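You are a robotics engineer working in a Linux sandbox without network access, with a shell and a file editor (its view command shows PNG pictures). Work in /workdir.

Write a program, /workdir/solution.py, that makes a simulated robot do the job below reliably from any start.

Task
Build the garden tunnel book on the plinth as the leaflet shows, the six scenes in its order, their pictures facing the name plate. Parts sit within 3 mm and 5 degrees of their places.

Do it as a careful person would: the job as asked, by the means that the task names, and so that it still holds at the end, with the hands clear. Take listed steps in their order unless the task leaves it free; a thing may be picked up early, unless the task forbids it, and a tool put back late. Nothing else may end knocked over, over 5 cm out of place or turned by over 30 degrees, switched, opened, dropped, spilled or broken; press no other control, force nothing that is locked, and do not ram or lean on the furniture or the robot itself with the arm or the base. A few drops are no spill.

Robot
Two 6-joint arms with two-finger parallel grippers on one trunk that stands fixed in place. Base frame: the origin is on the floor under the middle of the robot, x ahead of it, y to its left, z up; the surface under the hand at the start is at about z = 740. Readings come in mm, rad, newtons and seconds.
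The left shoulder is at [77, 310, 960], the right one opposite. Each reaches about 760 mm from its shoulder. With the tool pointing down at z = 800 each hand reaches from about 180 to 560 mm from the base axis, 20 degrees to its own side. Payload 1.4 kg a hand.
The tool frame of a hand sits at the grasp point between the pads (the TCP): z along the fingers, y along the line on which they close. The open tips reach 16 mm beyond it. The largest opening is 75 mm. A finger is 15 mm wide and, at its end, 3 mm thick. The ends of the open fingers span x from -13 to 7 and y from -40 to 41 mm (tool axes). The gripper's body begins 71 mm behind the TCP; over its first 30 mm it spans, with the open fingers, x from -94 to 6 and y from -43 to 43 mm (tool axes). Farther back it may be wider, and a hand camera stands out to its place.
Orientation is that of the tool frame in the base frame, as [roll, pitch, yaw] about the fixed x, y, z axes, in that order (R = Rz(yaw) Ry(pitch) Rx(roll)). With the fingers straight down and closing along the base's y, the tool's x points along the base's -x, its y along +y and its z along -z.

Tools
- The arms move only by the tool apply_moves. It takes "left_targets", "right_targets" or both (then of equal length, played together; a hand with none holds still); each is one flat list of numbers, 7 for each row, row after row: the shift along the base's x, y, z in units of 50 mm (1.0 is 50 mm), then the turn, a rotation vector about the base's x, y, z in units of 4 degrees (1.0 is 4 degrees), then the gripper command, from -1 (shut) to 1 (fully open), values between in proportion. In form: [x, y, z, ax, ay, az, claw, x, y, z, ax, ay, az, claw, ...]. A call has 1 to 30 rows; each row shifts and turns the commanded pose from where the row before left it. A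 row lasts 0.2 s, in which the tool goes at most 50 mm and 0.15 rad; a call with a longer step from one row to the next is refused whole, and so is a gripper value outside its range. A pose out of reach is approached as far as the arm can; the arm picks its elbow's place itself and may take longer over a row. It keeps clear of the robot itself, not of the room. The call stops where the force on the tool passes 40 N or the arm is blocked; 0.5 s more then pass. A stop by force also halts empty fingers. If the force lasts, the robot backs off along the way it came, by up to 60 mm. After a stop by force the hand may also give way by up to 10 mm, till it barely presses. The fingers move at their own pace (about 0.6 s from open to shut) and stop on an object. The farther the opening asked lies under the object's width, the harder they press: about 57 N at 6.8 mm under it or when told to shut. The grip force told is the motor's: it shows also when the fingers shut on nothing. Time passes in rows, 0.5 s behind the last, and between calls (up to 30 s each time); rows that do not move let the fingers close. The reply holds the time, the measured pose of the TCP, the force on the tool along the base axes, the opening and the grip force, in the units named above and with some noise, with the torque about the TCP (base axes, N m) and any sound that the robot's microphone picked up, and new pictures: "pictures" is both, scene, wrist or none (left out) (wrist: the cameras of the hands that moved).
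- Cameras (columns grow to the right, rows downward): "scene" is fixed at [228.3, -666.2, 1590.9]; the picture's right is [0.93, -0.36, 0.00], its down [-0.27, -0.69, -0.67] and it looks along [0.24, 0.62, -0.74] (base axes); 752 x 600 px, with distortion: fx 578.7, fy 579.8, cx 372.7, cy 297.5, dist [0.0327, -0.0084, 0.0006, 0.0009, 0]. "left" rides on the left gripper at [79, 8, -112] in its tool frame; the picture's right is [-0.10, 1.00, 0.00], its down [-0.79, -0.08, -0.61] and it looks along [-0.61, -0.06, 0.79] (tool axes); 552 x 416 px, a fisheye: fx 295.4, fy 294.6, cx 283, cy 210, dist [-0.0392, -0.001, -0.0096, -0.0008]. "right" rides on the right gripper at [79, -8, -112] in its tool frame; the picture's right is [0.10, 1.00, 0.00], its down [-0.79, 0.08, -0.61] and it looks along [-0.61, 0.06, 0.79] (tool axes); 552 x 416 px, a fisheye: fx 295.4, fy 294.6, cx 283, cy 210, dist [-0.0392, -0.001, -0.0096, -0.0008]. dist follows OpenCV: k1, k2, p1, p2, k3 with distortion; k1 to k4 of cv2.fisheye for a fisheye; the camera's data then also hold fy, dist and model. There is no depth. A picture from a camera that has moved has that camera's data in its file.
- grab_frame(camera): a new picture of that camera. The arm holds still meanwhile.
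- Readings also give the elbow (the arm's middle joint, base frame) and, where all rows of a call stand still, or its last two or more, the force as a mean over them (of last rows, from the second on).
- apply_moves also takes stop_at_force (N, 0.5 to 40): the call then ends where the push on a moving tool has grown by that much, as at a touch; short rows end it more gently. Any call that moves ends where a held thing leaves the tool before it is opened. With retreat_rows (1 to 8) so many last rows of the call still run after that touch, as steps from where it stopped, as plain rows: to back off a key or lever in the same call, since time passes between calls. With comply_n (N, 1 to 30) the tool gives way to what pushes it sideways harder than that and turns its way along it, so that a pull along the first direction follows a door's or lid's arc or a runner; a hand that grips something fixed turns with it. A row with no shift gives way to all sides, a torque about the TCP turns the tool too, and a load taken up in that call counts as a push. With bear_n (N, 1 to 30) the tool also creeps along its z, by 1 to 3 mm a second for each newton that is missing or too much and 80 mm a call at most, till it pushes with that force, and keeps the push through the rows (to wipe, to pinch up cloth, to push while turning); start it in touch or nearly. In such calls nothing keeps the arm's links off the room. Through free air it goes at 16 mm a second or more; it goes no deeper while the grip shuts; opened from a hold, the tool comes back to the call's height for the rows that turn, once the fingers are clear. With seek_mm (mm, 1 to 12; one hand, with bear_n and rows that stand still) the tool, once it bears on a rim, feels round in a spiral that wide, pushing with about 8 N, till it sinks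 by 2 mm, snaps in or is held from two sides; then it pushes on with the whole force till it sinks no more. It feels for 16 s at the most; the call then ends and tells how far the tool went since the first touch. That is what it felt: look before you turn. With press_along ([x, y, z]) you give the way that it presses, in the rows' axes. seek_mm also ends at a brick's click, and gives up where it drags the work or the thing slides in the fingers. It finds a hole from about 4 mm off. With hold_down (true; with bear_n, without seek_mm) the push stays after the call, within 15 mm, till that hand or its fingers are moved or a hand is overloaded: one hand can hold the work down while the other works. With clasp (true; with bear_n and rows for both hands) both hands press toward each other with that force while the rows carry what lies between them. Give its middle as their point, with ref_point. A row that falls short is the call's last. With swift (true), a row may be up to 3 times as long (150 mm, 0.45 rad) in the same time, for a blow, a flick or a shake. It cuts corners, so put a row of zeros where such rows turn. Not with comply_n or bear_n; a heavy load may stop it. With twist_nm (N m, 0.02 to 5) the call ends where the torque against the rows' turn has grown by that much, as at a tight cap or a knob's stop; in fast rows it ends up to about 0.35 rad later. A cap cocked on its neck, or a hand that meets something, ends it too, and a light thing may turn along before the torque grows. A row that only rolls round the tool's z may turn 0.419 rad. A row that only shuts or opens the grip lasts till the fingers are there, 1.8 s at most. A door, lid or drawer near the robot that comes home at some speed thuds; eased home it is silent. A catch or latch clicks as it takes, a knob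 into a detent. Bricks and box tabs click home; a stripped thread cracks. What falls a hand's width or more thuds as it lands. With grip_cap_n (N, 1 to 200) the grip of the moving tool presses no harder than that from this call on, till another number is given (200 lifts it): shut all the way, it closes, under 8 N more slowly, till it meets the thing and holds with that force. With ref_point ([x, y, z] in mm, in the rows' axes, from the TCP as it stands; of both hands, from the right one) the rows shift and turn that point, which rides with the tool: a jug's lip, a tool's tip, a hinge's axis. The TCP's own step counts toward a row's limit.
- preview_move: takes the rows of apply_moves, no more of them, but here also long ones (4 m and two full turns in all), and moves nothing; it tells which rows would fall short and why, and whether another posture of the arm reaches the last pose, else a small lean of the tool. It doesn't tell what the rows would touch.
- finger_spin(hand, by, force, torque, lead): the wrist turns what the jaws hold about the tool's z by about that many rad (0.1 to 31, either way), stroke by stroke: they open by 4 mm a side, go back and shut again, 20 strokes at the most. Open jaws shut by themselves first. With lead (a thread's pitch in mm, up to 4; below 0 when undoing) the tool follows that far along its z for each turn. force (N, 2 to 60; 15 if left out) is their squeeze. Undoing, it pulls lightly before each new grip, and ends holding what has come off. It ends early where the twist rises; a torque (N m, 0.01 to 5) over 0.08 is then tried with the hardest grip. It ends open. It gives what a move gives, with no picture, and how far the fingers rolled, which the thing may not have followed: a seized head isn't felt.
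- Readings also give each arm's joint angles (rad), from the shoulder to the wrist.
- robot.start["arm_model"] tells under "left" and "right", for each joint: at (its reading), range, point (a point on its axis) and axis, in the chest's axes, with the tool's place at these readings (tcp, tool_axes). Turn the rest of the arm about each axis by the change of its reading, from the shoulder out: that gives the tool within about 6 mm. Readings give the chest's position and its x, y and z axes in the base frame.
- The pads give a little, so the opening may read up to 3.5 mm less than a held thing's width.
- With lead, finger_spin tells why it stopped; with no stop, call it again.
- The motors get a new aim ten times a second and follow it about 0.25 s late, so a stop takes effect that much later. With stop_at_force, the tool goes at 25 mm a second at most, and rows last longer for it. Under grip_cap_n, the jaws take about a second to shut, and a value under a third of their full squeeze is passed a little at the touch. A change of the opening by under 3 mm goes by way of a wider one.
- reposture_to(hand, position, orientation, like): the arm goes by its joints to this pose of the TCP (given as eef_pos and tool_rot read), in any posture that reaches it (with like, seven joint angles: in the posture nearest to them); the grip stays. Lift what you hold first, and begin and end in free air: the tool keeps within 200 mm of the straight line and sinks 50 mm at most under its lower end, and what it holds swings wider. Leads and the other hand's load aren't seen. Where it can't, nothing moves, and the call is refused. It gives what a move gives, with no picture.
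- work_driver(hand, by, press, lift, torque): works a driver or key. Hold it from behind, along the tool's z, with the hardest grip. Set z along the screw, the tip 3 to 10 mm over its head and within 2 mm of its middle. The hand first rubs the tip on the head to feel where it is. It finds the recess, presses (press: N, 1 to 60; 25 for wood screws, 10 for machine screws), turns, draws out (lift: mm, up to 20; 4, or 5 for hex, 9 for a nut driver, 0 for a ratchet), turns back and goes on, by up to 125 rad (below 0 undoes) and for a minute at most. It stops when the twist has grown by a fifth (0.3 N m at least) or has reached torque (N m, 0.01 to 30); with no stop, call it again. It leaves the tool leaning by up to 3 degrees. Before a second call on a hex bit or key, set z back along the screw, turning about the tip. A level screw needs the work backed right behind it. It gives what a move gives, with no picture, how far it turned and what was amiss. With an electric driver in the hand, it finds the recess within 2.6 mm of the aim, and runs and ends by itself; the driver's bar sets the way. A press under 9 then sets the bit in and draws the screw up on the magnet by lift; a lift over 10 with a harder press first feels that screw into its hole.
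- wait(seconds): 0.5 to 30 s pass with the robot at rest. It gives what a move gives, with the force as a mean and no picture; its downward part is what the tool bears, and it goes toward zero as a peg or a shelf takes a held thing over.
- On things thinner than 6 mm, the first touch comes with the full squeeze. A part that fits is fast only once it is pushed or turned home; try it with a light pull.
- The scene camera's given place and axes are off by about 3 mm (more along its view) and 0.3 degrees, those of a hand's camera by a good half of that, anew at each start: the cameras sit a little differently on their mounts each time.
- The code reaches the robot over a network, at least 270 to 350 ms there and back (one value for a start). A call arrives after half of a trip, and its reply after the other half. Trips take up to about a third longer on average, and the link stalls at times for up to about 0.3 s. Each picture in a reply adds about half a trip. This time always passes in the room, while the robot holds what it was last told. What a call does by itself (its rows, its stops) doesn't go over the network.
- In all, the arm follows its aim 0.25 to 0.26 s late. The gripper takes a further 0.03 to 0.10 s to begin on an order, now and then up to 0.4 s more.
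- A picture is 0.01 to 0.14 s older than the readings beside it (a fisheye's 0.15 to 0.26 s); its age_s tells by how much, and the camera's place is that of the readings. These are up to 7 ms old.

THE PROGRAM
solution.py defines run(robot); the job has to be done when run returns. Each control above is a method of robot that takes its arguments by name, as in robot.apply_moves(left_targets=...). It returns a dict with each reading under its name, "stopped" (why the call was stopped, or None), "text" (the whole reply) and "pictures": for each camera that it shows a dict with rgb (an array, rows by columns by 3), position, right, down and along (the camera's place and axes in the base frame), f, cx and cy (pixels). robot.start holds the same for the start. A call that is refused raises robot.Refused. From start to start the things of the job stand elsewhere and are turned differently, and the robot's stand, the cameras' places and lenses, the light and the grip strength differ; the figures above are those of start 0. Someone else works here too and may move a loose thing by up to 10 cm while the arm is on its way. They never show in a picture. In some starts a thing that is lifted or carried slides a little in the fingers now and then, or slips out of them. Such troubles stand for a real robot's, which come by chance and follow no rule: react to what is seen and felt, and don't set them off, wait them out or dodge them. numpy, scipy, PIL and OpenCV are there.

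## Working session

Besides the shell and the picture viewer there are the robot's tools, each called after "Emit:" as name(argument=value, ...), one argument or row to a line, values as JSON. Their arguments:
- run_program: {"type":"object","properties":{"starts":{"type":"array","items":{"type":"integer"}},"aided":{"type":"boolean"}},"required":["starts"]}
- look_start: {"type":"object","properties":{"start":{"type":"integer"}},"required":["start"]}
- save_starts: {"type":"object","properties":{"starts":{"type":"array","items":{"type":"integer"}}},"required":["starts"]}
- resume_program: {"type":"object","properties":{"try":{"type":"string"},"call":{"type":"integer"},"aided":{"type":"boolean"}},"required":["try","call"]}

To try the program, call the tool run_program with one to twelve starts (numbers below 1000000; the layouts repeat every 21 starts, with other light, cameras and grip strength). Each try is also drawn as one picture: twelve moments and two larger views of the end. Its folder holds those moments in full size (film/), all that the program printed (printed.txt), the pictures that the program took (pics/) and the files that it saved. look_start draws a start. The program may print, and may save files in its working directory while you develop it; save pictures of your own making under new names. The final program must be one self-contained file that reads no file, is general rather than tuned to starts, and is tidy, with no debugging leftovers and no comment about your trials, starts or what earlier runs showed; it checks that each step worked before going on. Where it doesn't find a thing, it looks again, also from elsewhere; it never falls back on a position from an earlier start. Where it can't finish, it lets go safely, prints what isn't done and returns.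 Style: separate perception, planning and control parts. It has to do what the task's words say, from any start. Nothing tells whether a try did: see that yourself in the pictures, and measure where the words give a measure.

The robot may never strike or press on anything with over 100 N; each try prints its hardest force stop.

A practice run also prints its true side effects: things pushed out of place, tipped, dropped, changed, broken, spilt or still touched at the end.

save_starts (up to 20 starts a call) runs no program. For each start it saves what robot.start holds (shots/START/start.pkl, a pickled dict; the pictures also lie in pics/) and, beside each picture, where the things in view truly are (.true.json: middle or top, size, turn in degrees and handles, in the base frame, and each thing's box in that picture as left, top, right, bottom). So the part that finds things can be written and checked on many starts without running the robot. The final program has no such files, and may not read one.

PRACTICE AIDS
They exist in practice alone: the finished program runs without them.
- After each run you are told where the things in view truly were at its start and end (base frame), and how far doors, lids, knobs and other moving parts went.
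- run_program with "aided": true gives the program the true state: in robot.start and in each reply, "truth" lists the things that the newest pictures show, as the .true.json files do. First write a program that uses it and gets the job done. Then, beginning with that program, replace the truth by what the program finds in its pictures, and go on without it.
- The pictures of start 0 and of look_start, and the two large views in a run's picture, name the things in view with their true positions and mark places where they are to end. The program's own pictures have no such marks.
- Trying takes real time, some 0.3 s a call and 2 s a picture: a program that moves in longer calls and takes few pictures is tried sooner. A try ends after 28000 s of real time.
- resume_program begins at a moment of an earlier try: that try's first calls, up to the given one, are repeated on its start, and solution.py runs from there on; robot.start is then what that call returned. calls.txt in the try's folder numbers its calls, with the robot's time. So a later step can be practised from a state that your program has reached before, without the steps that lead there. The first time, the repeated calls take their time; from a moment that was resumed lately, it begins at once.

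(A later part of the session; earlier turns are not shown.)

View /workdir/runs/041_start96/film.png

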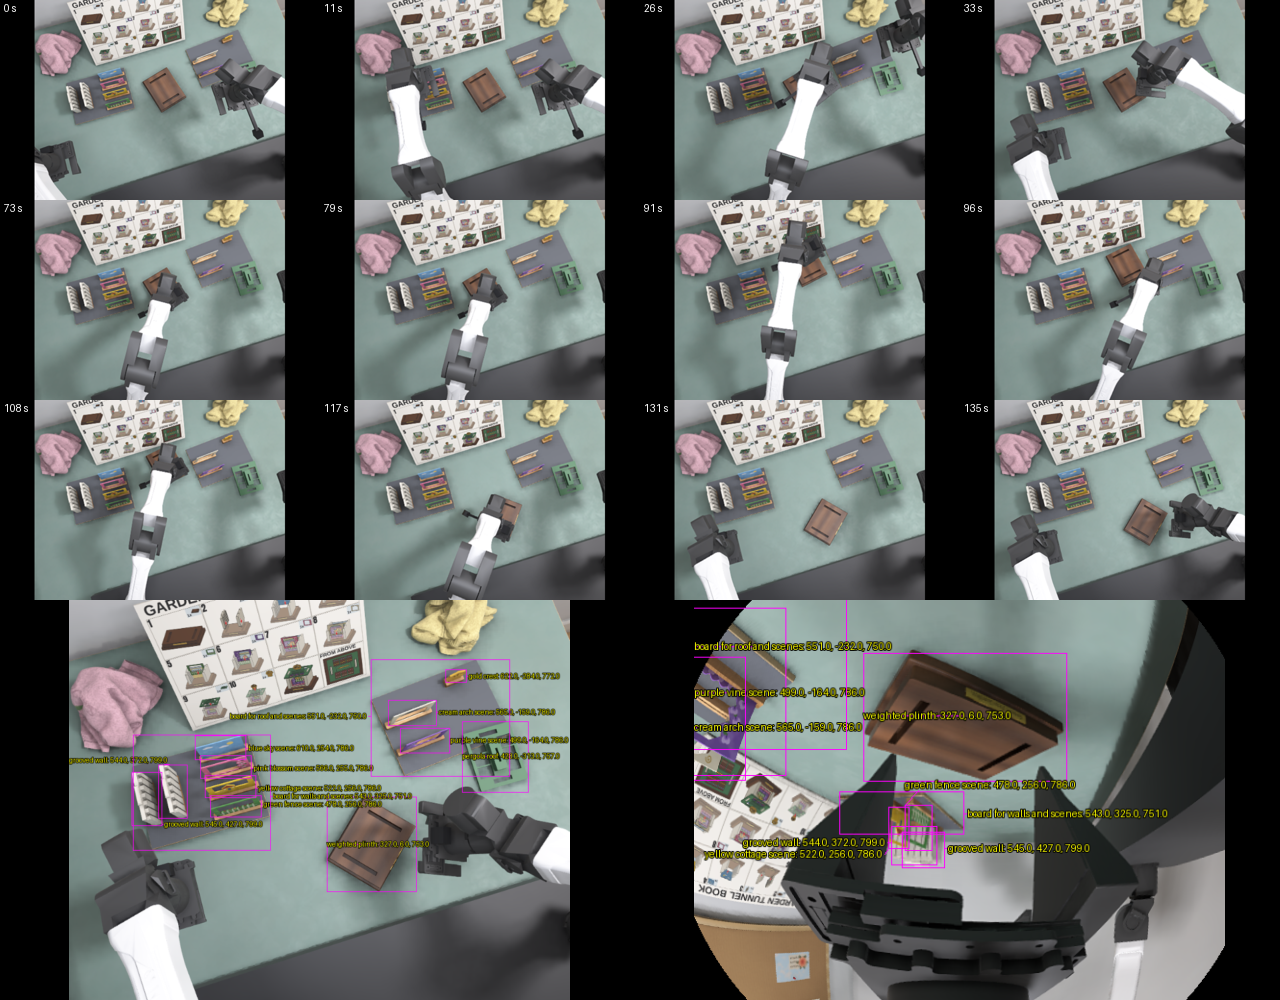

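```bash
cd /workdir && ls dev | head -200 | tr '\n' ' ' && echo && wc -l src/*.py && cat dev/cfg_far.py
```

```text
D.py R.py __pycache__ base.py build.py cal10.pkl cal7.pkl cfg.py cfg_drop.py cfg_far.py cfg_roof.py crop.py ctl.py devtools.py dims.py e1.py e2.py e3.py e4.py e5.py ed1.py ed10.py ed11.py ed12.py ed2.py ed3.py ed4.py ed5.py ed6.py ed7.py ed8.py ed9.py err14.pkl fallen.pkl final_a.py final_b.py geo.py kin.py lag.pkl lib.py lib_b.py lib_c.py lv.pkl m1.py m2.py m3.py m4.py m5.py m6.py mont.py p1.py p2.py src_v1 src_v2 src_v3 src_v4 src_v5 src_v6 src_v7 sub.py t1.py t10.py t11.py t12.py t13.py t14.py t15.py t16.py t17.py t18.py t19.py t2.py t20.py t21.py t22.py t23.py t24.py t25.py t3.py t30.py t31.py t32.py t33.py t4.py t40.py t41.py t42.py t43.py t44.py t45.py t46.py t47.py t48.py t49.py t5.py t50.py t51.py t52.py t53.py t54.py t55.py t56.py t57.py t58.py t59.py t6.py t60.py t61.py t62.py t63.py t64.py t65.py t66.py t67.py t68.py t69.py t7.py t70.py t71.py t72.py t73.py t74.py t75.py t8.py t9.py tab.py unused.py v views10.pkl zoom.py 
  141 src/a_geometry.py
  124 src/b_models.py
  313 src/c_perception.py
  435 src/d_world.py
  372 src/f_planning.py
  119 src/g_control.py
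  387 src/h_job.py
 1891 total
LAST=3
def SETUP(b,rec):
    rng=np.random.default_rng(int(abs(rec.start['left_eef_pos'][0]*1000+rec.start['right_eef_pos'][1]*10)))
    w=b.world; P=b.plinth; bring=b.bring_plinth; state={'armed':True}
    def bring2():
        if state['armed']:
            state['armed']=False; best=None; a=P.pose()
            for _ in range(400):
                goal=shift(rng.uniform(590,640),a[1,3]+rng.uniform(-40,40),TABLE)@turn(z=heading(a)+rng.uniform(-35,35))
                path=[blend(a,goal,s) for s in np.linspace(0,1,13)[1:]]; pts=swept(P,path)
                if pts[:,0].max()>705 or distance_to([w.things[n] for n in (*BOARDS,'roof')],pts)<5: continue
                w.set_down(P,goal,1); g,p=plan_drag(w,plan_slide(w)); w.set_down(P,a,1)
                if g and g.handle in RIM_ENDS and len(plan_drag(w,path)[1])==12: best=path; break
            if best:
                print('INJECT far',unstep(best[-1])[[0,1,5]].round()); b.drag(best); b.driver.make_way(b.hands[0]); b.driver.make_way(b.hands[1])
            else: print('no far place')
        bring()
    b.bring_plinth=bring2
```

```bash
cd /workdir && cat src/g_control.py
```

```text
# ---------------------------------------------------------------- control: moving the hands

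class Trouble(Exception):
    """A step has not worked."""


def change(a, b):
    """The shift and turn from one pose to another, in the base's axes."""
    return np.r_[b[:3, 3] - a[:3, 3], Rotation.from_matrix(b[:3, :3] @ a[:3, :3].T).as_rotvec(degrees=True)]


class Driver:
    """Moves the hands to true poses and hands the readings on to the estimate."""
    ROW_MM, ROW_DEG, OPEN = 40.0, 7.5, 75.0

    def __init__(self, robot, world):
        self.robot, self.world = robot, world
        self.jaws = {side: self.OPEN for side in SIDES}
        self.lag = {side: np.zeros(6) for side in SIDES}

    def call(self, control, **arguments):
        try:
            return control(**arguments)
        except self.robot.Refused as refusal:
            raise Trouble(f"the robot has refused: {refusal}") from None

    def play(self, hand, readings, rest=1, **options):
        """Sends the steps along these readings, and then rows that stand still."""
        goals = [hand.reading] + readings
        goals += goals[-1:] * rest
        steps = [change(a, b) for a, b in zip(goals, goals[1:])]
        rows = [[*six[:3] / 50, *six[3:] / 4, 2 * self.jaws[hand.side] / self.OPEN - 1] for six in steps]
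        for first in range(0, len(rows), 30):
            goal = goals[min(first + 30, len(rows))]
            targets = {hand.side + "_targets": np.ravel(rows[first:first + 30]).tolist()}
            reply = self.call(self.robot.apply_moves, **targets, **options)
            for each in self.world.hands.values():
                each.read(reply)
            remark(reply, hand, goal)  # DEV
            if reply["stopped"]:
                self.lag[hand.side] = np.zeros(6)
                raise Trouble(f"the {hand.side} arm has stopped: {reply['stopped']}")
            if gap(hand.reading, goal)[0] > 45:
                raise Trouble(f"the {hand.side} hand has not got to its place")
        self.lag[hand.side] += change(hand.reading, goals[-1])

    def follow(self, hand, *legs):
        """Plays the legs of a path with as few rows as keep close to it, pausing at the end of each."""
        rows = [hand.reading]
        for leg in filter(None, legs):
            fine = rows[-1:]
            for reading in map(hand.reading_for, leg):
                start = fine[-1]
                far, angle = gap(start, reading)
                count = int(max(far / self.ROW_MM, angle / self.ROW_DEG) * 4) + 1
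                fine += [blend(start, reading, (k + 1) / count) for k in range(count)]
            for here, after in zip(fine[1:], fine[2:]):
                far, angle = gap(rows[-1], after)
                bend = gap(rows[-1], here)[0] + gap(here, after)[0] - far
                if far > self.ROW_MM or angle > self.ROW_DEG or bend > 0.7:
                    rows.append(here)
            rows += fine[-1:] * 2
        self.play(hand, rows[1:], rest=0)

    def glide(self, hand, poses, pace, **options):
        """Moves the tool in straight lines through true poses, by so many mm a row."""
        rows = [hand.reading]
        for pose in poses:
            start, goal = rows[-1], hand.reading_for(pose)
            far, angle = gap(start, goal)
            count = int(max(far / pace, angle / 2.5)) + 1
            rows += [blend(start, goal, (k + 1) / count) for k in range(count)]
        self.play(hand, rows[1:], **options)

    def lift(self, hand, far):
        path = ladder(hand, hand.pose(), far)[1:]
        try:
            self.follow(hand, path)
        except Trouble:   # a finger that brushes what it has let go of ends the move
            if self.world.held(hand):
                raise
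            self.follow(hand, path[-1:])

    def park(self, hand):
        if gap(hand.pose(), rest_pose(hand))[0] > 40:
            self.follow(hand, *route(self.world, hand, rest_pose(hand)))

    def make_way(self, hand):
        """Parks a hand; first the other one, if that is in its way."""
        other = self.world.other(hand)
        if leeway(self.world, hand, rest_pose(hand)) < min(0, leeway(self.world, other, rest_pose(other))):
            self.park(other)
        self.park(hand)

    def travel(self, hand, pose, opening=None, legs=3):
        """Takes the tool up, over all things and down to a pose; the other hand makes way if it has to.
        The jaws change only when they are up."""
        if leeway(self.world, hand, pose) < APART:
            self.make_way(self.world.other(hand))
        path = route(self.world, hand, pose)[:legs]
        if opening is not None and opening != self.jaws[hand.side]:
            self.follow(hand, path.pop(0))
            self.jaws[hand.side] = opening
        self.follow(hand, *path)

    def set_jaws(self, hand, opening, **options):
        self.jaws[hand.side] = opening
        self.play(hand, [], rest=2, **options)
        self.lag[hand.side] = np.zeros(6)

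    def relax(self, hand, sink):
        """Takes back the pull that the soft joints have built up since the jaws were set, and sinks a little."""
        back, pose = shift(z=-sink) @ step(-self.lag[hand.side]), hand.pose()
        self.follow(hand, [frame(back[:3, :3] @ pose[:3, :3], pose[:3, 3] + back[:3, 3])])

    def snap(self, hand):
        return Picture(self.call(self.robot.grab_frame, camera=hand.side)["pictures"][hand.side])
```

```bash
cd /workdir && sed -n 1,420p src/h_job.py
```

```text
# ---------------------------------------------------------------- control: the job

class Builder:
    """Carries out the leaflet's steps and checks each of them."""
    ORDER = (*WALLS, *SCENES, "roof", "crest")
    TRIES = 6

    def __init__(self, robot):
        self.start = robot.start  # DEV
        self.world = World(robot.start)
        self.driver = Driver(robot, self.world)
        self.hands = list(self.world.hands.values())
        self.plinth = self.world.things["plinth"]
        self.parts = [self.world.things[name] for name in self.ORDER]
        self.grip = None
        self.homes = {}   # where each part has been taken from
        self.scans = []   # the pictures of a search for a fallen wall

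    def steps(self):
        return [self.survey, self.bring_plinth, self.read_plate,
                *(functools.partial(self.fit, part) for part in self.parts), self.inspect]

    def attempt(self, task):
        """Does a step. After a trouble it takes stock and tries again, a few times."""
        for count in range(self.TRIES):
            try:
                if count:
                    self.take_stock()
                return task()
            except Trouble as trouble:
                print(trouble)
        raise Trouble("too many tries")

    # finding things

    def look(self, hand, body, *others):
        """Takes a picture to update the estimate. Returns the outline of each body in view."""
        return self.world.track(hand, self.driver.snap(hand), body, *others)

    def sight(self, hand, body):
        """Looks at a body. Returns how well the picture bears out its carrier and all that stands on that."""
        return support(self.look(hand, body), [body.root()] + self.world.riders(body.root()))

    def verify(self, part, seen):
        if not seen:
            part.forget()
            raise Trouble(f"the {part.name} is not to be seen where it was put")

    def overview(self, hand, spot, yaw):
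        """Looks down on a spot: fits the known things, forgets those that are gone and searches for the missing."""
        world, pose = self.world, plan_overview(hand, spot, yaw)
        if pose is None:
            return
        self.driver.travel(hand, pose, Driver.OPEN)
        picture = self.driver.snap(hand)
        outlines = world.survey(hand, picture)
        note("   view", hand.side[0], scores(outlines))  # DEV
        for body in [body for body in outlines if not body.parent and extent(outlines, [body]) > 150]:
            if support(outlines, [body]) < 0.5 and support(world.track(hand, picture, body), [body]) < 0.3:
                body.forget()
        for part in self.homes:
            for seat in [self.homes[part]] + seats_of(world, part.name):
                if part.lost and seat.carrier and seat.carrier.found():
                    guess = functools.partial(part.put, seat.carrier, seat.local, (1, 1, 3, 3, 2, 1))
                    world.confirm(hand, picture, part, guess, 40)
        world.discover(hand, picture)
        for part in world.missing():
            if part.name in WALLS:
                self.scans = self.scans[-2:] + [world.scan(hand, picture)]
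                world.discover_fallen(hand, picture, part, self.scans, spot)
            elif part.name == "roof" and world.riders(self.plinth):
                world.discover_on_book(hand, picture, part)

    def survey(self):
        """Looks over the table with both hands."""
        for hand in self.hands:
            side = np.sign(hand.arm.base[1])
            for spot, yaw in (((530, 280 * side), 60), ((540, 280 * side), 0), ((450, 0), 70)):
                self.overview(hand, spot, yaw)
        self.search()

    def search(self):
        """Looks for what is missing, first round where it was last, then all over the table."""
        self.scans = []
        spots = [body.pose()[:2, 3] + offset for offset in ((0, 0), (-50, -80), (-50, 80))
                 for body in self.world.missing() if body.anchor is not None]
        for spot, yaw in itertools.product(spots + corners((520, 340), (0, 180, -180, 400, -400)), (30, 80)):
            hand = self.world.hands[SIDES[int(spot[1] < 0)]]
            if self.world.missing():
                self.overview(self.world.other(hand) if self.world.held(hand) else hand, spot, yaw)
        if self.world.missing():
            raise Trouble("cannot find: " + ", ".join(body.name for body in self.world.missing()))

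    def take_stock(self):
        """Notes whether a part has left the fingers, and finds again what is lost."""
        for hand in self.hands:
            if self.world.held(hand) and hand.opening < EMPTY:
                self.world.held(hand).forget()
                self.driver.set_jaws(hand, self.grip.handle.opening)
        self.search()

    def watch(self, hand, target, facing):
        """Takes a picture of a face at the plinth, with the other hand out of the way; none if it can't."""
        other = self.world.other(hand)
        self.driver.make_way(other)
        view = plan_watch(self.world, hand, target, facing, [rest_pose(other)])
        if view is None:
            return None
        self.driver.travel(hand, view, Driver.OPEN)
        return self.driver.snap(hand)

    def read_plate(self):
        """Finds the end of the plinth that bears the name plate."""
        pose = self.plinth.pose()
        for hand in sorted(self.hands, key=lambda hand: -abs(pose[:2, 1] @ (pose[:2, 3] - hand.arm.base[:2]))):
            picture = self.watch(hand, pose[:3, 3], pose[:3, 1])
            if picture and support(self.world.track(hand, picture, self.plinth), [self.plinth]) > 0.5:
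                side = self.world.plate_side(hand, picture)
                if side:
                    self.plinth.pivot = self.plinth.pivot @ turn(z=180 * (side > 0))
                    return
        self.plinth.forget()
        raise Trouble("cannot see the name plate")

    def inspect(self):
        """Looks at the finished book with both hands and puts right what is out of place."""
        for part in self.parts:
            self.world.loosen(part, (0.3, 0.3, 0.5, 0.3, 0.3, 0.3))
        roof, crest, views = *self.parts[-2:], []
        for hand in reversed(self.hands):
            pose = self.plinth.pose()
            picture = self.watch(hand, pose[:3, 3] + (0, 0, 90), pose[:3, 1])
            if picture:
                views.append(self.world.track(hand, picture, roof, crest))
        note("final", *(f"{part.name} {unstep(inv(self.plinth.pose()) @ part.pose())}\n" for part in self.parts))  # DEV
        for part in (roof, crest):
            self.verify(part, not refuted(views, part))
        self.fit(crest)
        if self.undone():
            raise Trouble("out of place: " + ", ".join(self.undone()))

    def undone(self):
        return [part.name for part in self.parts if not seated(self.world, part)]

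    # taking hold

    def aim(self, body, grip):
        """Looks at a thing from above its handle. Returns where the fingertips are, in the handle's axes."""
        hand, before = grip.hand, body.pose() @ grip.handle.pose
        if self.sight(hand, body) < 0.35:
            body.root().forget()
            raise Trouble(f"the {body.name} is not where it was")
        if gap(before, body.pose() @ grip.handle.pose)[0] > 25:
            raise Trouble(f"the {body.name} has been moved")
        off = apply(inv(body.pose() @ grip.handle.pose) @ hand.pose(), TIPS)[0]
        note("   aim", off, "lean", unstep(body.local())[3], "joints", hand.joints)  # DEV
        return off

    def seize(self, body, grip):
        """Brings the fingers down on both sides of a handle and shuts them; gently, if that tips the thing."""
        hand, handle, driver = grip.hand, grip.handle, self.driver

        def rungs(above):
            way = (body.pose() @ handle.pose)[:3, 2]
            return ladder(hand, body.pose() @ grip.held, handle.below + above, way)[::-1]

        def centred():
            off = self.aim(body, grip)
            return np.hypot(off[0] / 2, off[1]) < handle.play / 2

        driver.travel(hand, rungs(3 + RUNG)[0], handle.opening)
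        sure = centred() and handle.play > 5
        for _ in range(4):
            driver.follow(hand, rungs(3)[:1])
            if sure or centred():
                break
        driver.glide(hand, rungs(3)[1:], 1.2 * RUNG)
        if self.aim(body, grip)[2] > 7:
            driver.lift(hand, RUNG)
            raise Trouble(f"the fingers have not got round the {body.name}")
        pose, lean, _ = grip.tipped(body.pose())
        tool = pose @ grip.held
        note("   closing lean", lean, "abs", unstep(inv(body.root().pose()) @ tool @ inv(grip.held))[3])  # DEV
        if np.linalg.norm(unstep(inv(tool) @ hand.pose())[:3] / (2, 1, 1.5)) > 1.4:
            driver.glide(hand, [tool], 4)
        driver.set_jaws(hand, 0, grip_cap_n=8 if lean > 2 else handle.squeeze)
        note("   shut", hand.opening, unstep(inv(tool) @ hand.pose()))  # DEV
        if not handle.fits(hand.opening):
            driver.set_jaws(hand, handle.opening)
            raise Trouble(f"the fingers have missed the {body.name}")
        return lean > 2

    def take(self, part, grip):
        note("take", part.name, grip.name)  # DEV
        hand, carrier = grip.hand, part.root()
        self.grip = grip
        try:
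            gently = self.seize(part, grip)
            holder = self.world.holder(part)
            self.homes[part] = Seat(*holder, 14) if holder else Seat(None, part.pose(), 0, slack=8)
            part.put(hand, grip.settled(part), (1.5, 0.4, 1.5, 1.5, 2, 0.8), grip.handle.pose)
        finally:
            self.world.jostle(carrier)
        self.driver.glide(hand, [shift(z=10) @ hand.pose()], 5, rest=0)
        self.driver.lift(hand, RUNG)
        if gently:
            self.driver.set_jaws(hand, 0, grip_cap_n=grip.handle.squeeze)
        self.check_hold(part)
        self.look(hand, part)

    def check_hold(self, part):
        """Feels whether a part is still held. A wall that has slid down is held by its thinner top."""
        grip, hand = self.grip, self.grip.hand
        if hand.opening < EMPTY:
            raise Trouble(f"the {part.name} has slipped out")
        if part.name in WALLS and grip.handle is not TAB and TAB.fits(hand.opening):
            print(f"the {part.name} has slid down in the fingers")
            grip.handle = TAB
            part.put(hand, inv(grip.held), (3, 0.4, 3, 1.5, 4, 0.8), TAB.pose)
            self.look(hand, part)

    # the plinth

    def bring_plinth(self):
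        """Slides the plinth to where the arms reach all of its seats. The roof is set aside if it is in the way."""
        roof = self.world.things["roof"]
        for _ in range(5):
            if within_reach(self.world):
                return
            path = plan_slide(self.world)
            if roof.parent in self.hands or not roof.parent and distance_to([roof], swept(self.plinth, path)) < 8:
                self.move(roof, free_seats(self.world, roof, path))
            else:
                self.drag(path)
        raise Trouble("the plinth is not within reach")

    def drag(self, path):
        grip, path = plan_drag(self.world, path)
        if not grip:
            raise Trouble("no hand reaches the plinth")
        note("drag", grip.name, len(path), unstep(path[-1]))  # DEV
        hand, driver = grip.hand, self.driver
        driver.make_way(self.world.other(hand))
        self.seize(self.plinth, grip)
        held = inv(hand.pose()) @ self.plinth.pose()

        def place():
            return level(hand.pose() @ held)

        try:
            driver.glide(hand, [shift(z=12) @ hand.pose()], 6)   # takes most of the weight off the table
            for poses in (path, path[-1:], path[-1:]):
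                far, angle = gap(place(), path[-1])
                note("   drag", far, angle, driver.lag[hand.side], hand.opening)  # DEV
                if far > 6 or angle > 3:
                    driver.glide(hand, [pose @ inv(place()) @ hand.pose() for pose in poses], 12)
        finally:
            if hand.opening > EMPTY:
                driver.relax(hand, 4)
            self.world.set_down(self.plinth, place(), 8)
            driver.set_jaws(hand, grip.handle.opening)
            driver.lift(hand, 6 * RUNG)
        if self.sight(hand, self.plinth) < 0.4:
            self.plinth.forget()
            raise Trouble("the plinth is not where it was left")
        note("   dragged", unstep(self.plinth.pose()), askew(self.world, self.plinth.pose()))  # DEV

    # putting parts in

    def fit(self, part):
        """Brings a part to its place in the book, unless it is there."""
        if seated(self.world, part):
            return
        grip = self.grip
        if part.parent in self.hands and (grip.seat is self.homes[part] or not grip.reaches(grip.seat, 12)):
            self.put_back(part)
        self.move(part, seats_of(self.world, part.name))

    def move(self, part, seats):
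        if part.parent not in self.hands:
            grip = plan_grip(self.world, part, seats)
            if not grip:
                if seats and seats[0].carrier:
                    self.bring_plinth()
                raise Trouble(f"no hand has reached both the {part.name} and its place")
            self.take(part, grip)
        self.insert(part, self.grip)

    def post(self, grip):
        """Sets the idle hand where its camera sees the part go in."""
        watcher, mouth = self.world.other(grip.hand), grip.seat.mouth()
        tools = [mouth @ shift(z=z) @ grip.held for z in (-grip.seat.depth, 40)]
        pose = plan_watch(self.world, watcher, mouth[:3, 3] + (0, 0, 10), (mouth @ grip.handle.pose)[:3, 1], tools)
        if pose is not None and gap(pose, watcher.pose())[0] > 25:
            self.driver.travel(watcher, pose, Driver.OPEN)

    def measure(self, part, grip, doubt=None):
        """Looks at a held part and its seat with both cameras. Returns its offset from the seat's mouth."""
        self.check_hold(part)
        if doubt:
            self.world.loosen(part, doubt)
        seat, before = grip.seat, grip.seat.mouth()
        carriers = [seat.carrier.root()] if seat.carrier else []
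        views = [self.look(hand, part, *carriers) for hand in (self.world.other(grip.hand), grip.hand)]
        note("  offset", *seat.offset(part), unstep(inv(seat.mouth()) @ part.pose()), "in hand", unstep(inv(grip.handle.pose) @ grip.held @ part.local() @ grip.handle.pose))  # DEV
        if refuted(views, part) and seat is not self.homes[part]:
            grip.seat = self.homes[part]
            raise Trouble(f"the {part.name} has shifted in the fingers and has to go back")
        if gap(before, seat.mouth())[0] > 15:
            raise Trouble(f"the {part.name}'s place has been moved")
        return seat.offset(part)

    def insert(self, part, grip):
        """Carries a held part over its seat, lines it up by sight and lowers it in."""
        hand, seat, driver = grip.hand, grip.seat, self.driver

        def goal(height):
            return grip.tipped(seat.mouth() @ shift(z=height))[0] @ inv(part.local())

        for legs in (1, 2, 3):
            self.check_hold(part)
            if legs > 1 and grip.handle.below > 20:   # it can have slid far without dropping out
                self.look(hand, part)
            driver.travel(hand, goal(14), legs=legs)
        self.post(grip)
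        self.measure(part, grip, (2, 0.2, 2, 0.5, 3, 0.3))
        for height in (6, 2.5, 2.5, 2.5, 2.5):
            driver.glide(hand, [goal(height)], 4)
            off, above = self.measure(part, grip)
            if off < seat.slack and above < 5:
                break
        for height, pace in ((-min(12, seat.depth - 3), 3), (-seat.depth - 0.7, 8)):
            driver.glide(hand, [goal(height)], pace)
            off, above = self.measure(part, grip, (0.5, 0.1, 1, 0.3, 1, 0.2))
            if above > max(height, -seat.depth) + 6:
                raise Trouble(f"the {part.name} has not gone in")
        if above > 1.2 - seat.depth:
            driver.glide(hand, [goal(-seat.depth - 1.5)], 3)
        self.release(part, grip)

    def release(self, part, grip):
        hand, seat = grip.hand, grip.seat
        self.driver.set_jaws(hand, grip.handle.parting)
        part.put(seat.carrier, seat.local, np.array([1, 1, 1.2, 0.8, 0.8, 0.5]) * seat.slack)
        self.driver.lift(hand, grip.handle.below + 24)
        self.verify(part, not refuted([self.look(self.world.other(hand), part)], part))
        if part.name in SCENES and seat.carrier is self.plinth:
            self.verify(part, self.world.shows_top(hand, self.driver.snap(hand), part))
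        note("  seated", 1, seat.offset(part)[0], seat.offset(part)[1] + seat.depth, unstep(inv(seat.local) @ part.local()))  # DEV
        if not seat.holds(part):
            raise Trouble(f"the {part.name} is not seated")

    def put_back(self, part):
        """Returns a held part to where it was taken from; failing that, lets go of it there."""
        self.grip.seat = self.homes[part]
        for _ in range(3):
            try:
                return self.insert(part, self.grip)
            except Trouble as trouble:
                print(trouble)
            if part.parent not in self.hands or self.grip.hand.opening < EMPTY:
                break
        self.driver.set_jaws(self.grip.hand, self.grip.handle.opening)
        part.forget()
        raise Trouble(f"the {part.name} has not gone back to where it was")

    def withdraw(self):
        """Empties the hands and takes them clear."""
        tasks = [functools.partial(self.put_back, part) for part in self.parts if part.parent in self.hands]
        tasks += [functools.partial(self.driver.make_way, hand) for hand in self.hands]
        for task in tasks:
            try:
                task()
            except Trouble as trouble:
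                print(trouble)


def run(robot):
    builder = Builder(robot)
    try:
        for task in builder.steps():
            builder.attempt(task)
    except Trouble:
        print("not done: " + ", ".join(builder.undone() or ["the last check"]))
    builder.withdraw()
```

```bash
cd /workdir && cat src/f_planning.py
```

```text
# ---------------------------------------------------------------- planning: grips and seats

TIP = 15.0     # from the tool's grasp point to the fingertips
EMPTY = 0.4    # fingers that are nearer to each other hold nothing
ROOM = 0.04    # the least distance of a joint from its limit


@dataclasses.dataclass(eq=False)
class Handle:
    """Where fingertips take a thing: x lies along the pads, y across them, and they come down along z."""
    pose: np.ndarray
    width: float
    below: float                       # how far it lies under the thing's top
    play: float                        # the gap on either side as the fingers come
    ease: float = 3.5                  # the same as they leave
    squeeze: float = 100               # N at the most
    tilts: range = range(-15, 36, 5)   # how the hand may tilt about y
    leans: range = range(25)           # how the thing may be tipped about x

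    @property
    def opening(self):
        return self.width + 2 * self.play

    @property
    def parting(self):
        return self.width + 2 * self.ease

    def tool(self, flip, tilt):
        return self.pose @ turn(z=flip) @ turn(y=-tilt) @ DOWN @ shift(z=-TIP)

    def fits(self, opening):
        return max(EMPTY, self.width - 3.5) < opening < self.width + 2.5


RIMS = [Handle(shift(x, 0, 17) @ turn(z=90), 17, 9, 2.8, tilts=range(-10, 31, 5)) for x in both(65.5)]
RIM_ENDS = [Handle(shift(x, y, 18) @ turn(z=90), 17, 8, 2.8, tilts=range(15, 46, 5))   # for a plinth far out
            for x, y in corners(both(65.5), both(18))]
TAB = Handle(shift(z=89) @ turn(z=90), 8, 11, 8)   # holds a wall that has slid down in the fingers


def tab_ends(angle):
    """The narrow sides of a wall's tab, for fingers that come at an angle and rest on the wall's top."""
    slope = np.sin(np.radians(angle))
    pose = shift(-3 * slope, 0, 90.3 + 6.3 * abs(slope)) @ turn(y=angle)
    return Handle(pose, 40, 10, 8, tilts=range(1), leans=range(1))


def handles_of(part):
    if part.name in SCENES:
        return [Handle(shift(z=58), 2.2, 16, 9, squeeze=30)]
    if part.name == "crest":
        return [Handle(shift(z=28), 4, 19, 10, squeeze=30)]
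    if part.name == "roof":
        return [Handle(shift(z=11.5), 24, 11, 12)]
    fallen = [] if part.parent else [tab_ends(angle) for angle in range(-70, 71, 5)]
    return [Handle(shift(3.5, 0, 52) @ turn(z=90), 15, 48, 8, ease=8)] + fallen


class Seat:
    """Where a part belongs. Its mouth is the pose at which the part begins to enter, between its guides."""

    def __init__(self, carrier, local, depth, guides=(), slack=1.3):
        self.carrier, self.local, self.depth, self.guides, self.slack = carrier, local, depth, guides, slack

    def mouth(self):
        pose = (self.carrier.pose() if self.carrier else np.eye(4)) @ self.local @ shift(z=self.depth)
        if self.guides:
            a, b = (apply(inv(pose) @ body.pose(), point) for body, point in self.guides)
            pose = pose @ shift(*(a + b)[:2] / 2) @ turn(z=np.degrees(np.arctan((a - b)[1] / (a - b)[0])))
        return pose

    def pose(self):
        return self.mouth() @ shift(z=-self.depth)

    def offset(self, part):
        """How far the part's foot is off sideways, and how high it is above the mouth."""
        foot = part.shape.vertices[part.shape.vertices[:, 2] < 0.1]
        offsets = apply(inv(self.mouth()) @ part.pose(), foot) - foot
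        return float(np.abs(offsets[:, :2]).max()), float(offsets[:, 2].mean())

    def holds(self, part):
        if part.parent is not self.carrier:
            return False
        off, above = self.offset(part)
        return off < self.slack + 1.5 and above + self.depth < self.slack + 1.2


def seats_of(world, name):
    things = world.things
    plinth = things["plinth"]
    walls = [things[wall] for wall in WALLS if things[wall].parent is plinth and wall != name]
    if name in SCENES:
        y = 40 - 16 * SCENES.index(name)
        guides = [(wall, (4, y * np.sign(wall.local()[1, 1]), 88)) for wall in walls]
        return [Seat(plinth, shift(0, y, 26), 76, guides)]
    if name == "roof":
        guides = [(wall, (0, 0, 98)) for wall in walls]
        return [Seat(plinth, shift(z=102) @ turn(z=yaw), 10, guides) for yaw in (0, 180)]
    if name == "crest":
        roof = things["roof"]
        return [Seat(roof, turn(z=0 if roof.local()[0, 0] > 0 else 180) @ shift(z=6), 16, slack=0.8)]
    slots = [turn(z=yaw) @ shift(-53, 0, 12) for yaw in (0, 180)]
    return [Seat(plinth, slot, 14) for slot in slots if all(gap(slot, wall.local())[0] > 50 for wall in walls)]


def seated(world, part):
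    return part.root().name == "plinth" and any(seat.holds(part) for seat in seats_of(world, part.name))


class Grip:
    """A hand's way to hold a handle."""

    def __init__(self, hand, handle, flip, tilt, seat=None):
        self.hand, self.handle, self.flip, self.tilt, self.seat = hand, handle, flip, tilt, seat
        self.name = "%s flip %d tilt %d" % (hand.side, flip, tilt)  # DEV

    @property
    def held(self):
        """The tool's pose on the thing."""
        return self.handle.tool(self.flip, self.tilt)

    def tipped(self, pose):
        """A thing's pose, tipped about its foot as far as the arm's reach demands; the angle; the joints' room."""
        def tip(lean):
            return pose @ step(np.r_[0, 0, 0, lean * self.handle.pose[:3, 0]])

        way = max((-1, 1), key=lambda sign: self.hand.arm.room(tip(5 * sign) @ self.held))
        for lean in self.handle.leans:
            tool = tip(way * lean) @ self.held
            room = room_at(self.hand, tool, shift(z=10) @ tool)
            if room > ROOM or room < -1.5:
                break
        return tip(way * lean), lean, room

    def settled(self, part):
        """The part's pose in the hand, once the pads have shut on it where it stands."""
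        axes = frame(self.handle.pose[:3, :3])
        off = unstep(inv(axes) @ self.held @ inv(self.hand.pose()) @ part.pose() @ axes)
        return inv(self.held) @ axes @ step(off * (1, 0, 1, 0, 1, 0)) @ inv(axes)

    def reaches(self, seat, slant):
        """Whether the hand can bring its part into a seat, tipped by no more than a slant."""
        _, lean, room = self.tipped(seat.mouth())
        return lean <= slant and room > ROOM and room_at(self.hand, seat.pose() @ self.held) > 0


def room_at(hand, *poses):
    """How far the joints stay from their limits at these poses, both truly and as they are read."""
    return hand.arm.room(*poses, *map(hand.reading_for, poses))


def hand_points(hand, opening):
    """Points on the gripper and its camera, in the tool's frame."""
    fingers = [finger.shape.points[::3] + (0, sign * opening / 2, 0) for finger, sign in zip(hand.fingers, (-1, 1))]
    lens = hand.camera.anchor[:3, 3] + corners((-10, 22), both(15), (-25, 6))
    return np.concatenate(fingers + [hand.shape.points[::3], lens])


def distance_to(bodies, points):
    """About how far points stay from the bodies, up to 40 mm."""
    least = 40
    for body in bodies:
        local = apply(inv(body.pose()), points)
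        local = local[((local > body.shape.low - 40) & (local < body.shape.high + 40)).all(1)]
        if len(local):
            least = min(least, body.shape.clearance(local).min())
    return least


def clearance(world, points, spared=()):
    """How far points stay from the table and from all things but the spared ones."""
    bodies = [body for body in world.placed() if body not in spared]
    return min(points[:, 2].min() - TABLE, distance_to(bodies, points))


def plan_grip(world, part, seats):
    """The easiest way to take a part and bring it to one of its seats."""
    pose, options = part.pose(), []
    upward = [handle for handle in handles_of(part) if (pose @ handle.pose)[2, 2] > 0.6]
    ways = [(handle, tilt) for handle in upward for tilt in handle.tilts]
    for hand, flip, (handle, tilt) in itertools.product(world.hands.values(), (0, 180), ways):
        grip = Grip(hand, handle, flip, tilt)
        taken, lean, room = grip.tipped(pose)
        if room < ROOM or clearance(world, apply(taken @ grip.held, hand_points(hand, handle.opening)), [part]) < 2:
            continue
        for seat in seats:
            low, points = seat.pose() @ grip.held, hand_points(hand, handle.parting)
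            if room_at(hand, low) < ROOM or clearance(world, apply(low, points), [part]) < 1.5:
                continue
            _, slant, far = grip.tipped(seat.mouth())
            if slant <= 5 and far > ROOM:
                cost = abs(tilt - 8) / 10 + (lean + slant) / 2 + 10 * max(0, 0.15 - room) + 10 * max(0, 0.25 - far)
                options.append((cost - 2 * handle.pose[2, 2], Grip(hand, handle, flip, tilt, seat)))
    return cheapest(options)


def cheapest(options):
    return min(options, key=lambda option: option[0], default=(0, None))[1]


# ---------------------------------------------------------------- planning: the plinth's place

REACH = 400.0   # from an arm's foot: here its wrist can turn the two walls to face each other


def askew(world, pose):
    """By how much a pose of the plinth is turned from the line on which the walls are brought."""
    board = world.things["wall board"].pose()[:3, 3]
    base = min((hand.arm.base for hand in world.hands.values()), key=lambda base: np.linalg.norm(board - base))
    return (heading(pose) - np.degrees(np.arctan2(pose[1, 3] - base[1], pose[0, 3] - base[0])) + 90) % 180 - 90


def within_reach(world):
    pose = world.things["plinth"].pose()
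    return abs(askew(world, pose)) < 9 and all(
        abs(np.linalg.norm(pose[:2, 3] - hand.arm.base[:2]) - REACH) < 30 for hand in world.hands.values())


def swept(body, poses):
    """Points round the body's foot at each of these poses."""
    foot = body.shape.points[body.shape.points[:, 2] < 2][::2] * (1, 1, 0) + (0, 0, BOARD_TOP / 2)
    return np.concatenate([apply(pose, foot) for pose in poses])


def plan_slide(world):
    """Poses through which the plinth slides to where both arms reach it, clear of the boards."""
    plinth, options = world.things["plinth"], []
    start, base = plinth.pose(), world.hands["left"].arm.base
    ideal = base[0] + np.sqrt(REACH ** 2 - base[1] ** 2)
    for x, y, late in itertools.product((0, -12, 12), (0, -12, 12, -24, 24), (1, 2, 3)):
        way = (ideal + x, y) - start[:2, 3]
        yaw = -askew(world, shift(*way) @ start)
        path = [shift(share * way[0], share ** late * way[1]) @ start @ turn(z=share ** late * yaw)
                for share in np.linspace(0, 1, 13)[1:]]
        board, roof = (distance_to([world.things[name] for name in names], swept(plinth, path[2:]))
                       for names in (BOARDS, ["roof"]))
        options.append((np.hypot(x, y) + late + 4 * max(0, 25 - board) + 2 * max(0, 25 - max(roof, 0)), path))
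    return cheapest(options)


def plan_drag(world, path):
    """The grip on the plinth's rim that gets farthest along a path, and the poses that it gets to."""
    plinth, options = world.things["plinth"], []
    ways = [(rim, tilt) for rim in RIMS + RIM_ENDS for tilt in rim.tilts]
    for hand, flip, (rim, tilt) in itertools.product(world.hands.values(), (0, 180), ways):
        tool, points = rim.tool(flip, tilt), hand_points(hand, rim.opening)
        room, count = room_at(hand, shift(z=12) @ plinth.pose() @ tool), -1
        for pose in [plinth.pose()] + path:
            here = room_at(hand, pose @ tool)
            if min(here, room) < ROOM or clearance(world, apply(pose @ tool, points), [plinth]) < 5:
                break
            room, count = min(room, here), count + 1
        if count > 1:
            cost = abs(tilt) / 10 + 10 * max(0, 0.3 - room) + 25 * (rim in RIM_ENDS) - 10 * count
            options.append((cost, (Grip(hand, rim, flip, tilt), path[:count])))
    return cheapest(options) or (None, [])


def free_seats(world, part, path):
    """Places on the table, near a part, at which it is out of the way of the plinth's path and of all else."""
    others = [body for body in world.placed() if body is not part]
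    lane = swept(world.things["plinth"], path)
    poses = [shift(x, y, TABLE) @ turn(z=heading(part.pose()) + yaw)
             for x, y, yaw in itertools.product((320, 360), range(-320, 321, 40), (0, 90))]
    poses = [pose for pose in poses if distance_to(others, swept(part, [pose])) > 15
             and np.linalg.norm(lane - pose[:3, 3], axis=1).min() > 130]
    return [Seat(None, pose, 0, slack=8) for pose in sorted(poses, key=lambda pose: gap(pose, part.pose())[0])[:8]]


# ---------------------------------------------------------------- planning: paths and views

RUNG = 12.0    # the step in which hands rise and sink
APART = 20.0   # the least distance between the arms on their ways
TIPS = np.array([[0, 0, TIP]])
UP = np.array([0, 0, 1.0])


def rise(hand, pose, load, height, way=UP):
    """Poses that lift the tool until its load is above a height. The hand leans as its reach demands."""
    middle = apply(pose, (load.min(0) + load.max(0)) / 2)
    out = apply(pose, Arm.WRIST)[:2] - hand.arm.base[:2]
    axis = np.array([out[1], -out[0], 0]) / np.linalg.norm(out)
    path, lean = [], 0

    def rung(angle):
        return shift(*middle) @ step(np.r_[RUNG * len(path) * way, angle * axis]) @ shift(*-middle) @ pose

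    while not path or apply(path[-1], load)[:, 2].min() < height:
        angles = lean + np.array(sorted(range(50, -51, -1), key=abs))
        lean = next((angle for angle in angles if room_at(hand, rung(angle)) > ROOM), lean)
        path.append(rung(lean))
    return path


def ladder(hand, pose, far, way=UP):
    """Poses from one upward, until the fingertips have gone that far."""
    return rise(hand, pose, TIPS, apply(pose, TIPS)[0, 2] + (far - 0.5) * way[2], way)


def bridge(hand, start, goal, load):
    """Poses between two others, by way of the joints, on which the load keeps its height."""
    a, b = hand.arm.solve(start)[0], hand.arm.solve(goal)[0]
    count = int(np.abs(b - a).max() / 0.05) + 1
    floor = min(apply(pose, load)[:, 2].min() for pose in (start, goal))
    path = [hand.arm.chain(a + (b - a) * k / count)[0] for k in range(1, count)]
    return [shift(z=max(0, floor - apply(pose, load)[:, 2].min())) @ pose for pose in path]


def route(world, hand, goal):
    """Three legs of poses that take the tool up, over all things and down to a pose."""
    part = world.held(hand)
    load = np.array(corners(both(7), both(hand.opening / 2 + 3), (TIP,)))
    if part:
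        load = apply(part.local(), part.shape.vertices)
    tops = [body.outer()[:, 2].max() for body in world.placed() if not isinstance(body.parent, Hand)]
    height = 20 + (max(tops) if not world.missing() else TABLE + 150)
    up, down = rise(hand, hand.pose(), load, height), rise(hand, goal, load, height)
    return [up[1:], bridge(hand, up[-1], down[-1], load) + down[-1:], down[-2::-1]]


def rest_pose(hand):
    return shift(280, 1.2 * hand.arm.base[1], 950) @ DOWN


def arm_balls(hand, pose):
    """Centres and radii of balls that cover a hand and its forearm."""
    joints = hand.arm.chain(hand.arm.solve(pose)[0])[1]
    own = apply(pose, [(-10, 0, -15), (-45, 0, -85), (-45, 0, -150), (25, 0, -135), (85, 0, -122)])
    return np.r_[own, np.linspace(joints[2], joints[3], 5), joints[4:5]], np.r_[40, 65, 45, 25, 25, [50] * 6]


def arms_apart(hand, pose, other, other_pose):
    (a, a_radii), (b, b_radii) = arm_balls(hand, pose), arm_balls(other, other_pose)
    return (np.linalg.norm(a[:, None] - b, axis=2) - a_radii[:, None] - b_radii).min()


def leeway(world, hand, goal):
    """How far a hand's route to a pose stays from the other arm."""
    other = world.other(hand)
    return min(arms_apart(hand, pose, other, other.pose()) for leg in route(world, hand, goal) for pose in leg)


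def view_pose(target, yaw, pitch, distance, aim):
    """A tool pose whose camera sees the target by an angle off the fingers' direction."""
    pose = turn(z=yaw) @ turn(y=-pitch) @ DOWN
    ray = np.array([-np.sin(np.radians(aim)), 0, np.cos(np.radians(aim))])
    return shift(*target) @ pose @ shift(*-(distance * ray + (79, 0, -112)))


def plan_overview(hand, spot, yaw):
    """Where a hand looks down on a spot of the table as steeply as it can; the yaw counts toward the other hand."""
    for pitch, distance in itertools.product(range(0, 41, 5), (350, 320)):
        pose = view_pose((*spot, TABLE), -yaw * np.sign(hand.arm.base[1]), pitch, distance, 17)
        if room_at(hand, pose) > 0.1:
            return pose
    return None


def plan_watch(world, hand, target, facing, tools):
    """Where a hand has a good view of a face while the other hand takes these poses."""
    options = []
    for yaw, pitch, distance in itertools.product(range(10, 131, 15), (45, 35, 25), (280, 310, 340, 380)):
        pose = view_pose(target, -yaw * np.sign(hand.arm.base[1]), pitch, distance, 22)
        ray = (target - apply(pose, (79, 0, -112))) / distance
        options.append((min(abs(ray @ facing), 0.7) - distance / 500, len(options), pose))
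    for _, _, pose in sorted(options, reverse=True):
        if (room_at(hand, pose) > 0.1 and min(arms_apart(hand, pose, world.other(hand), tool) for tool in tools) > 25
                and clearance(world, apply(pose, hand_points(hand, 75))) > 30 and leeway(world, hand, pose) > APART):
            return pose
    return None
```

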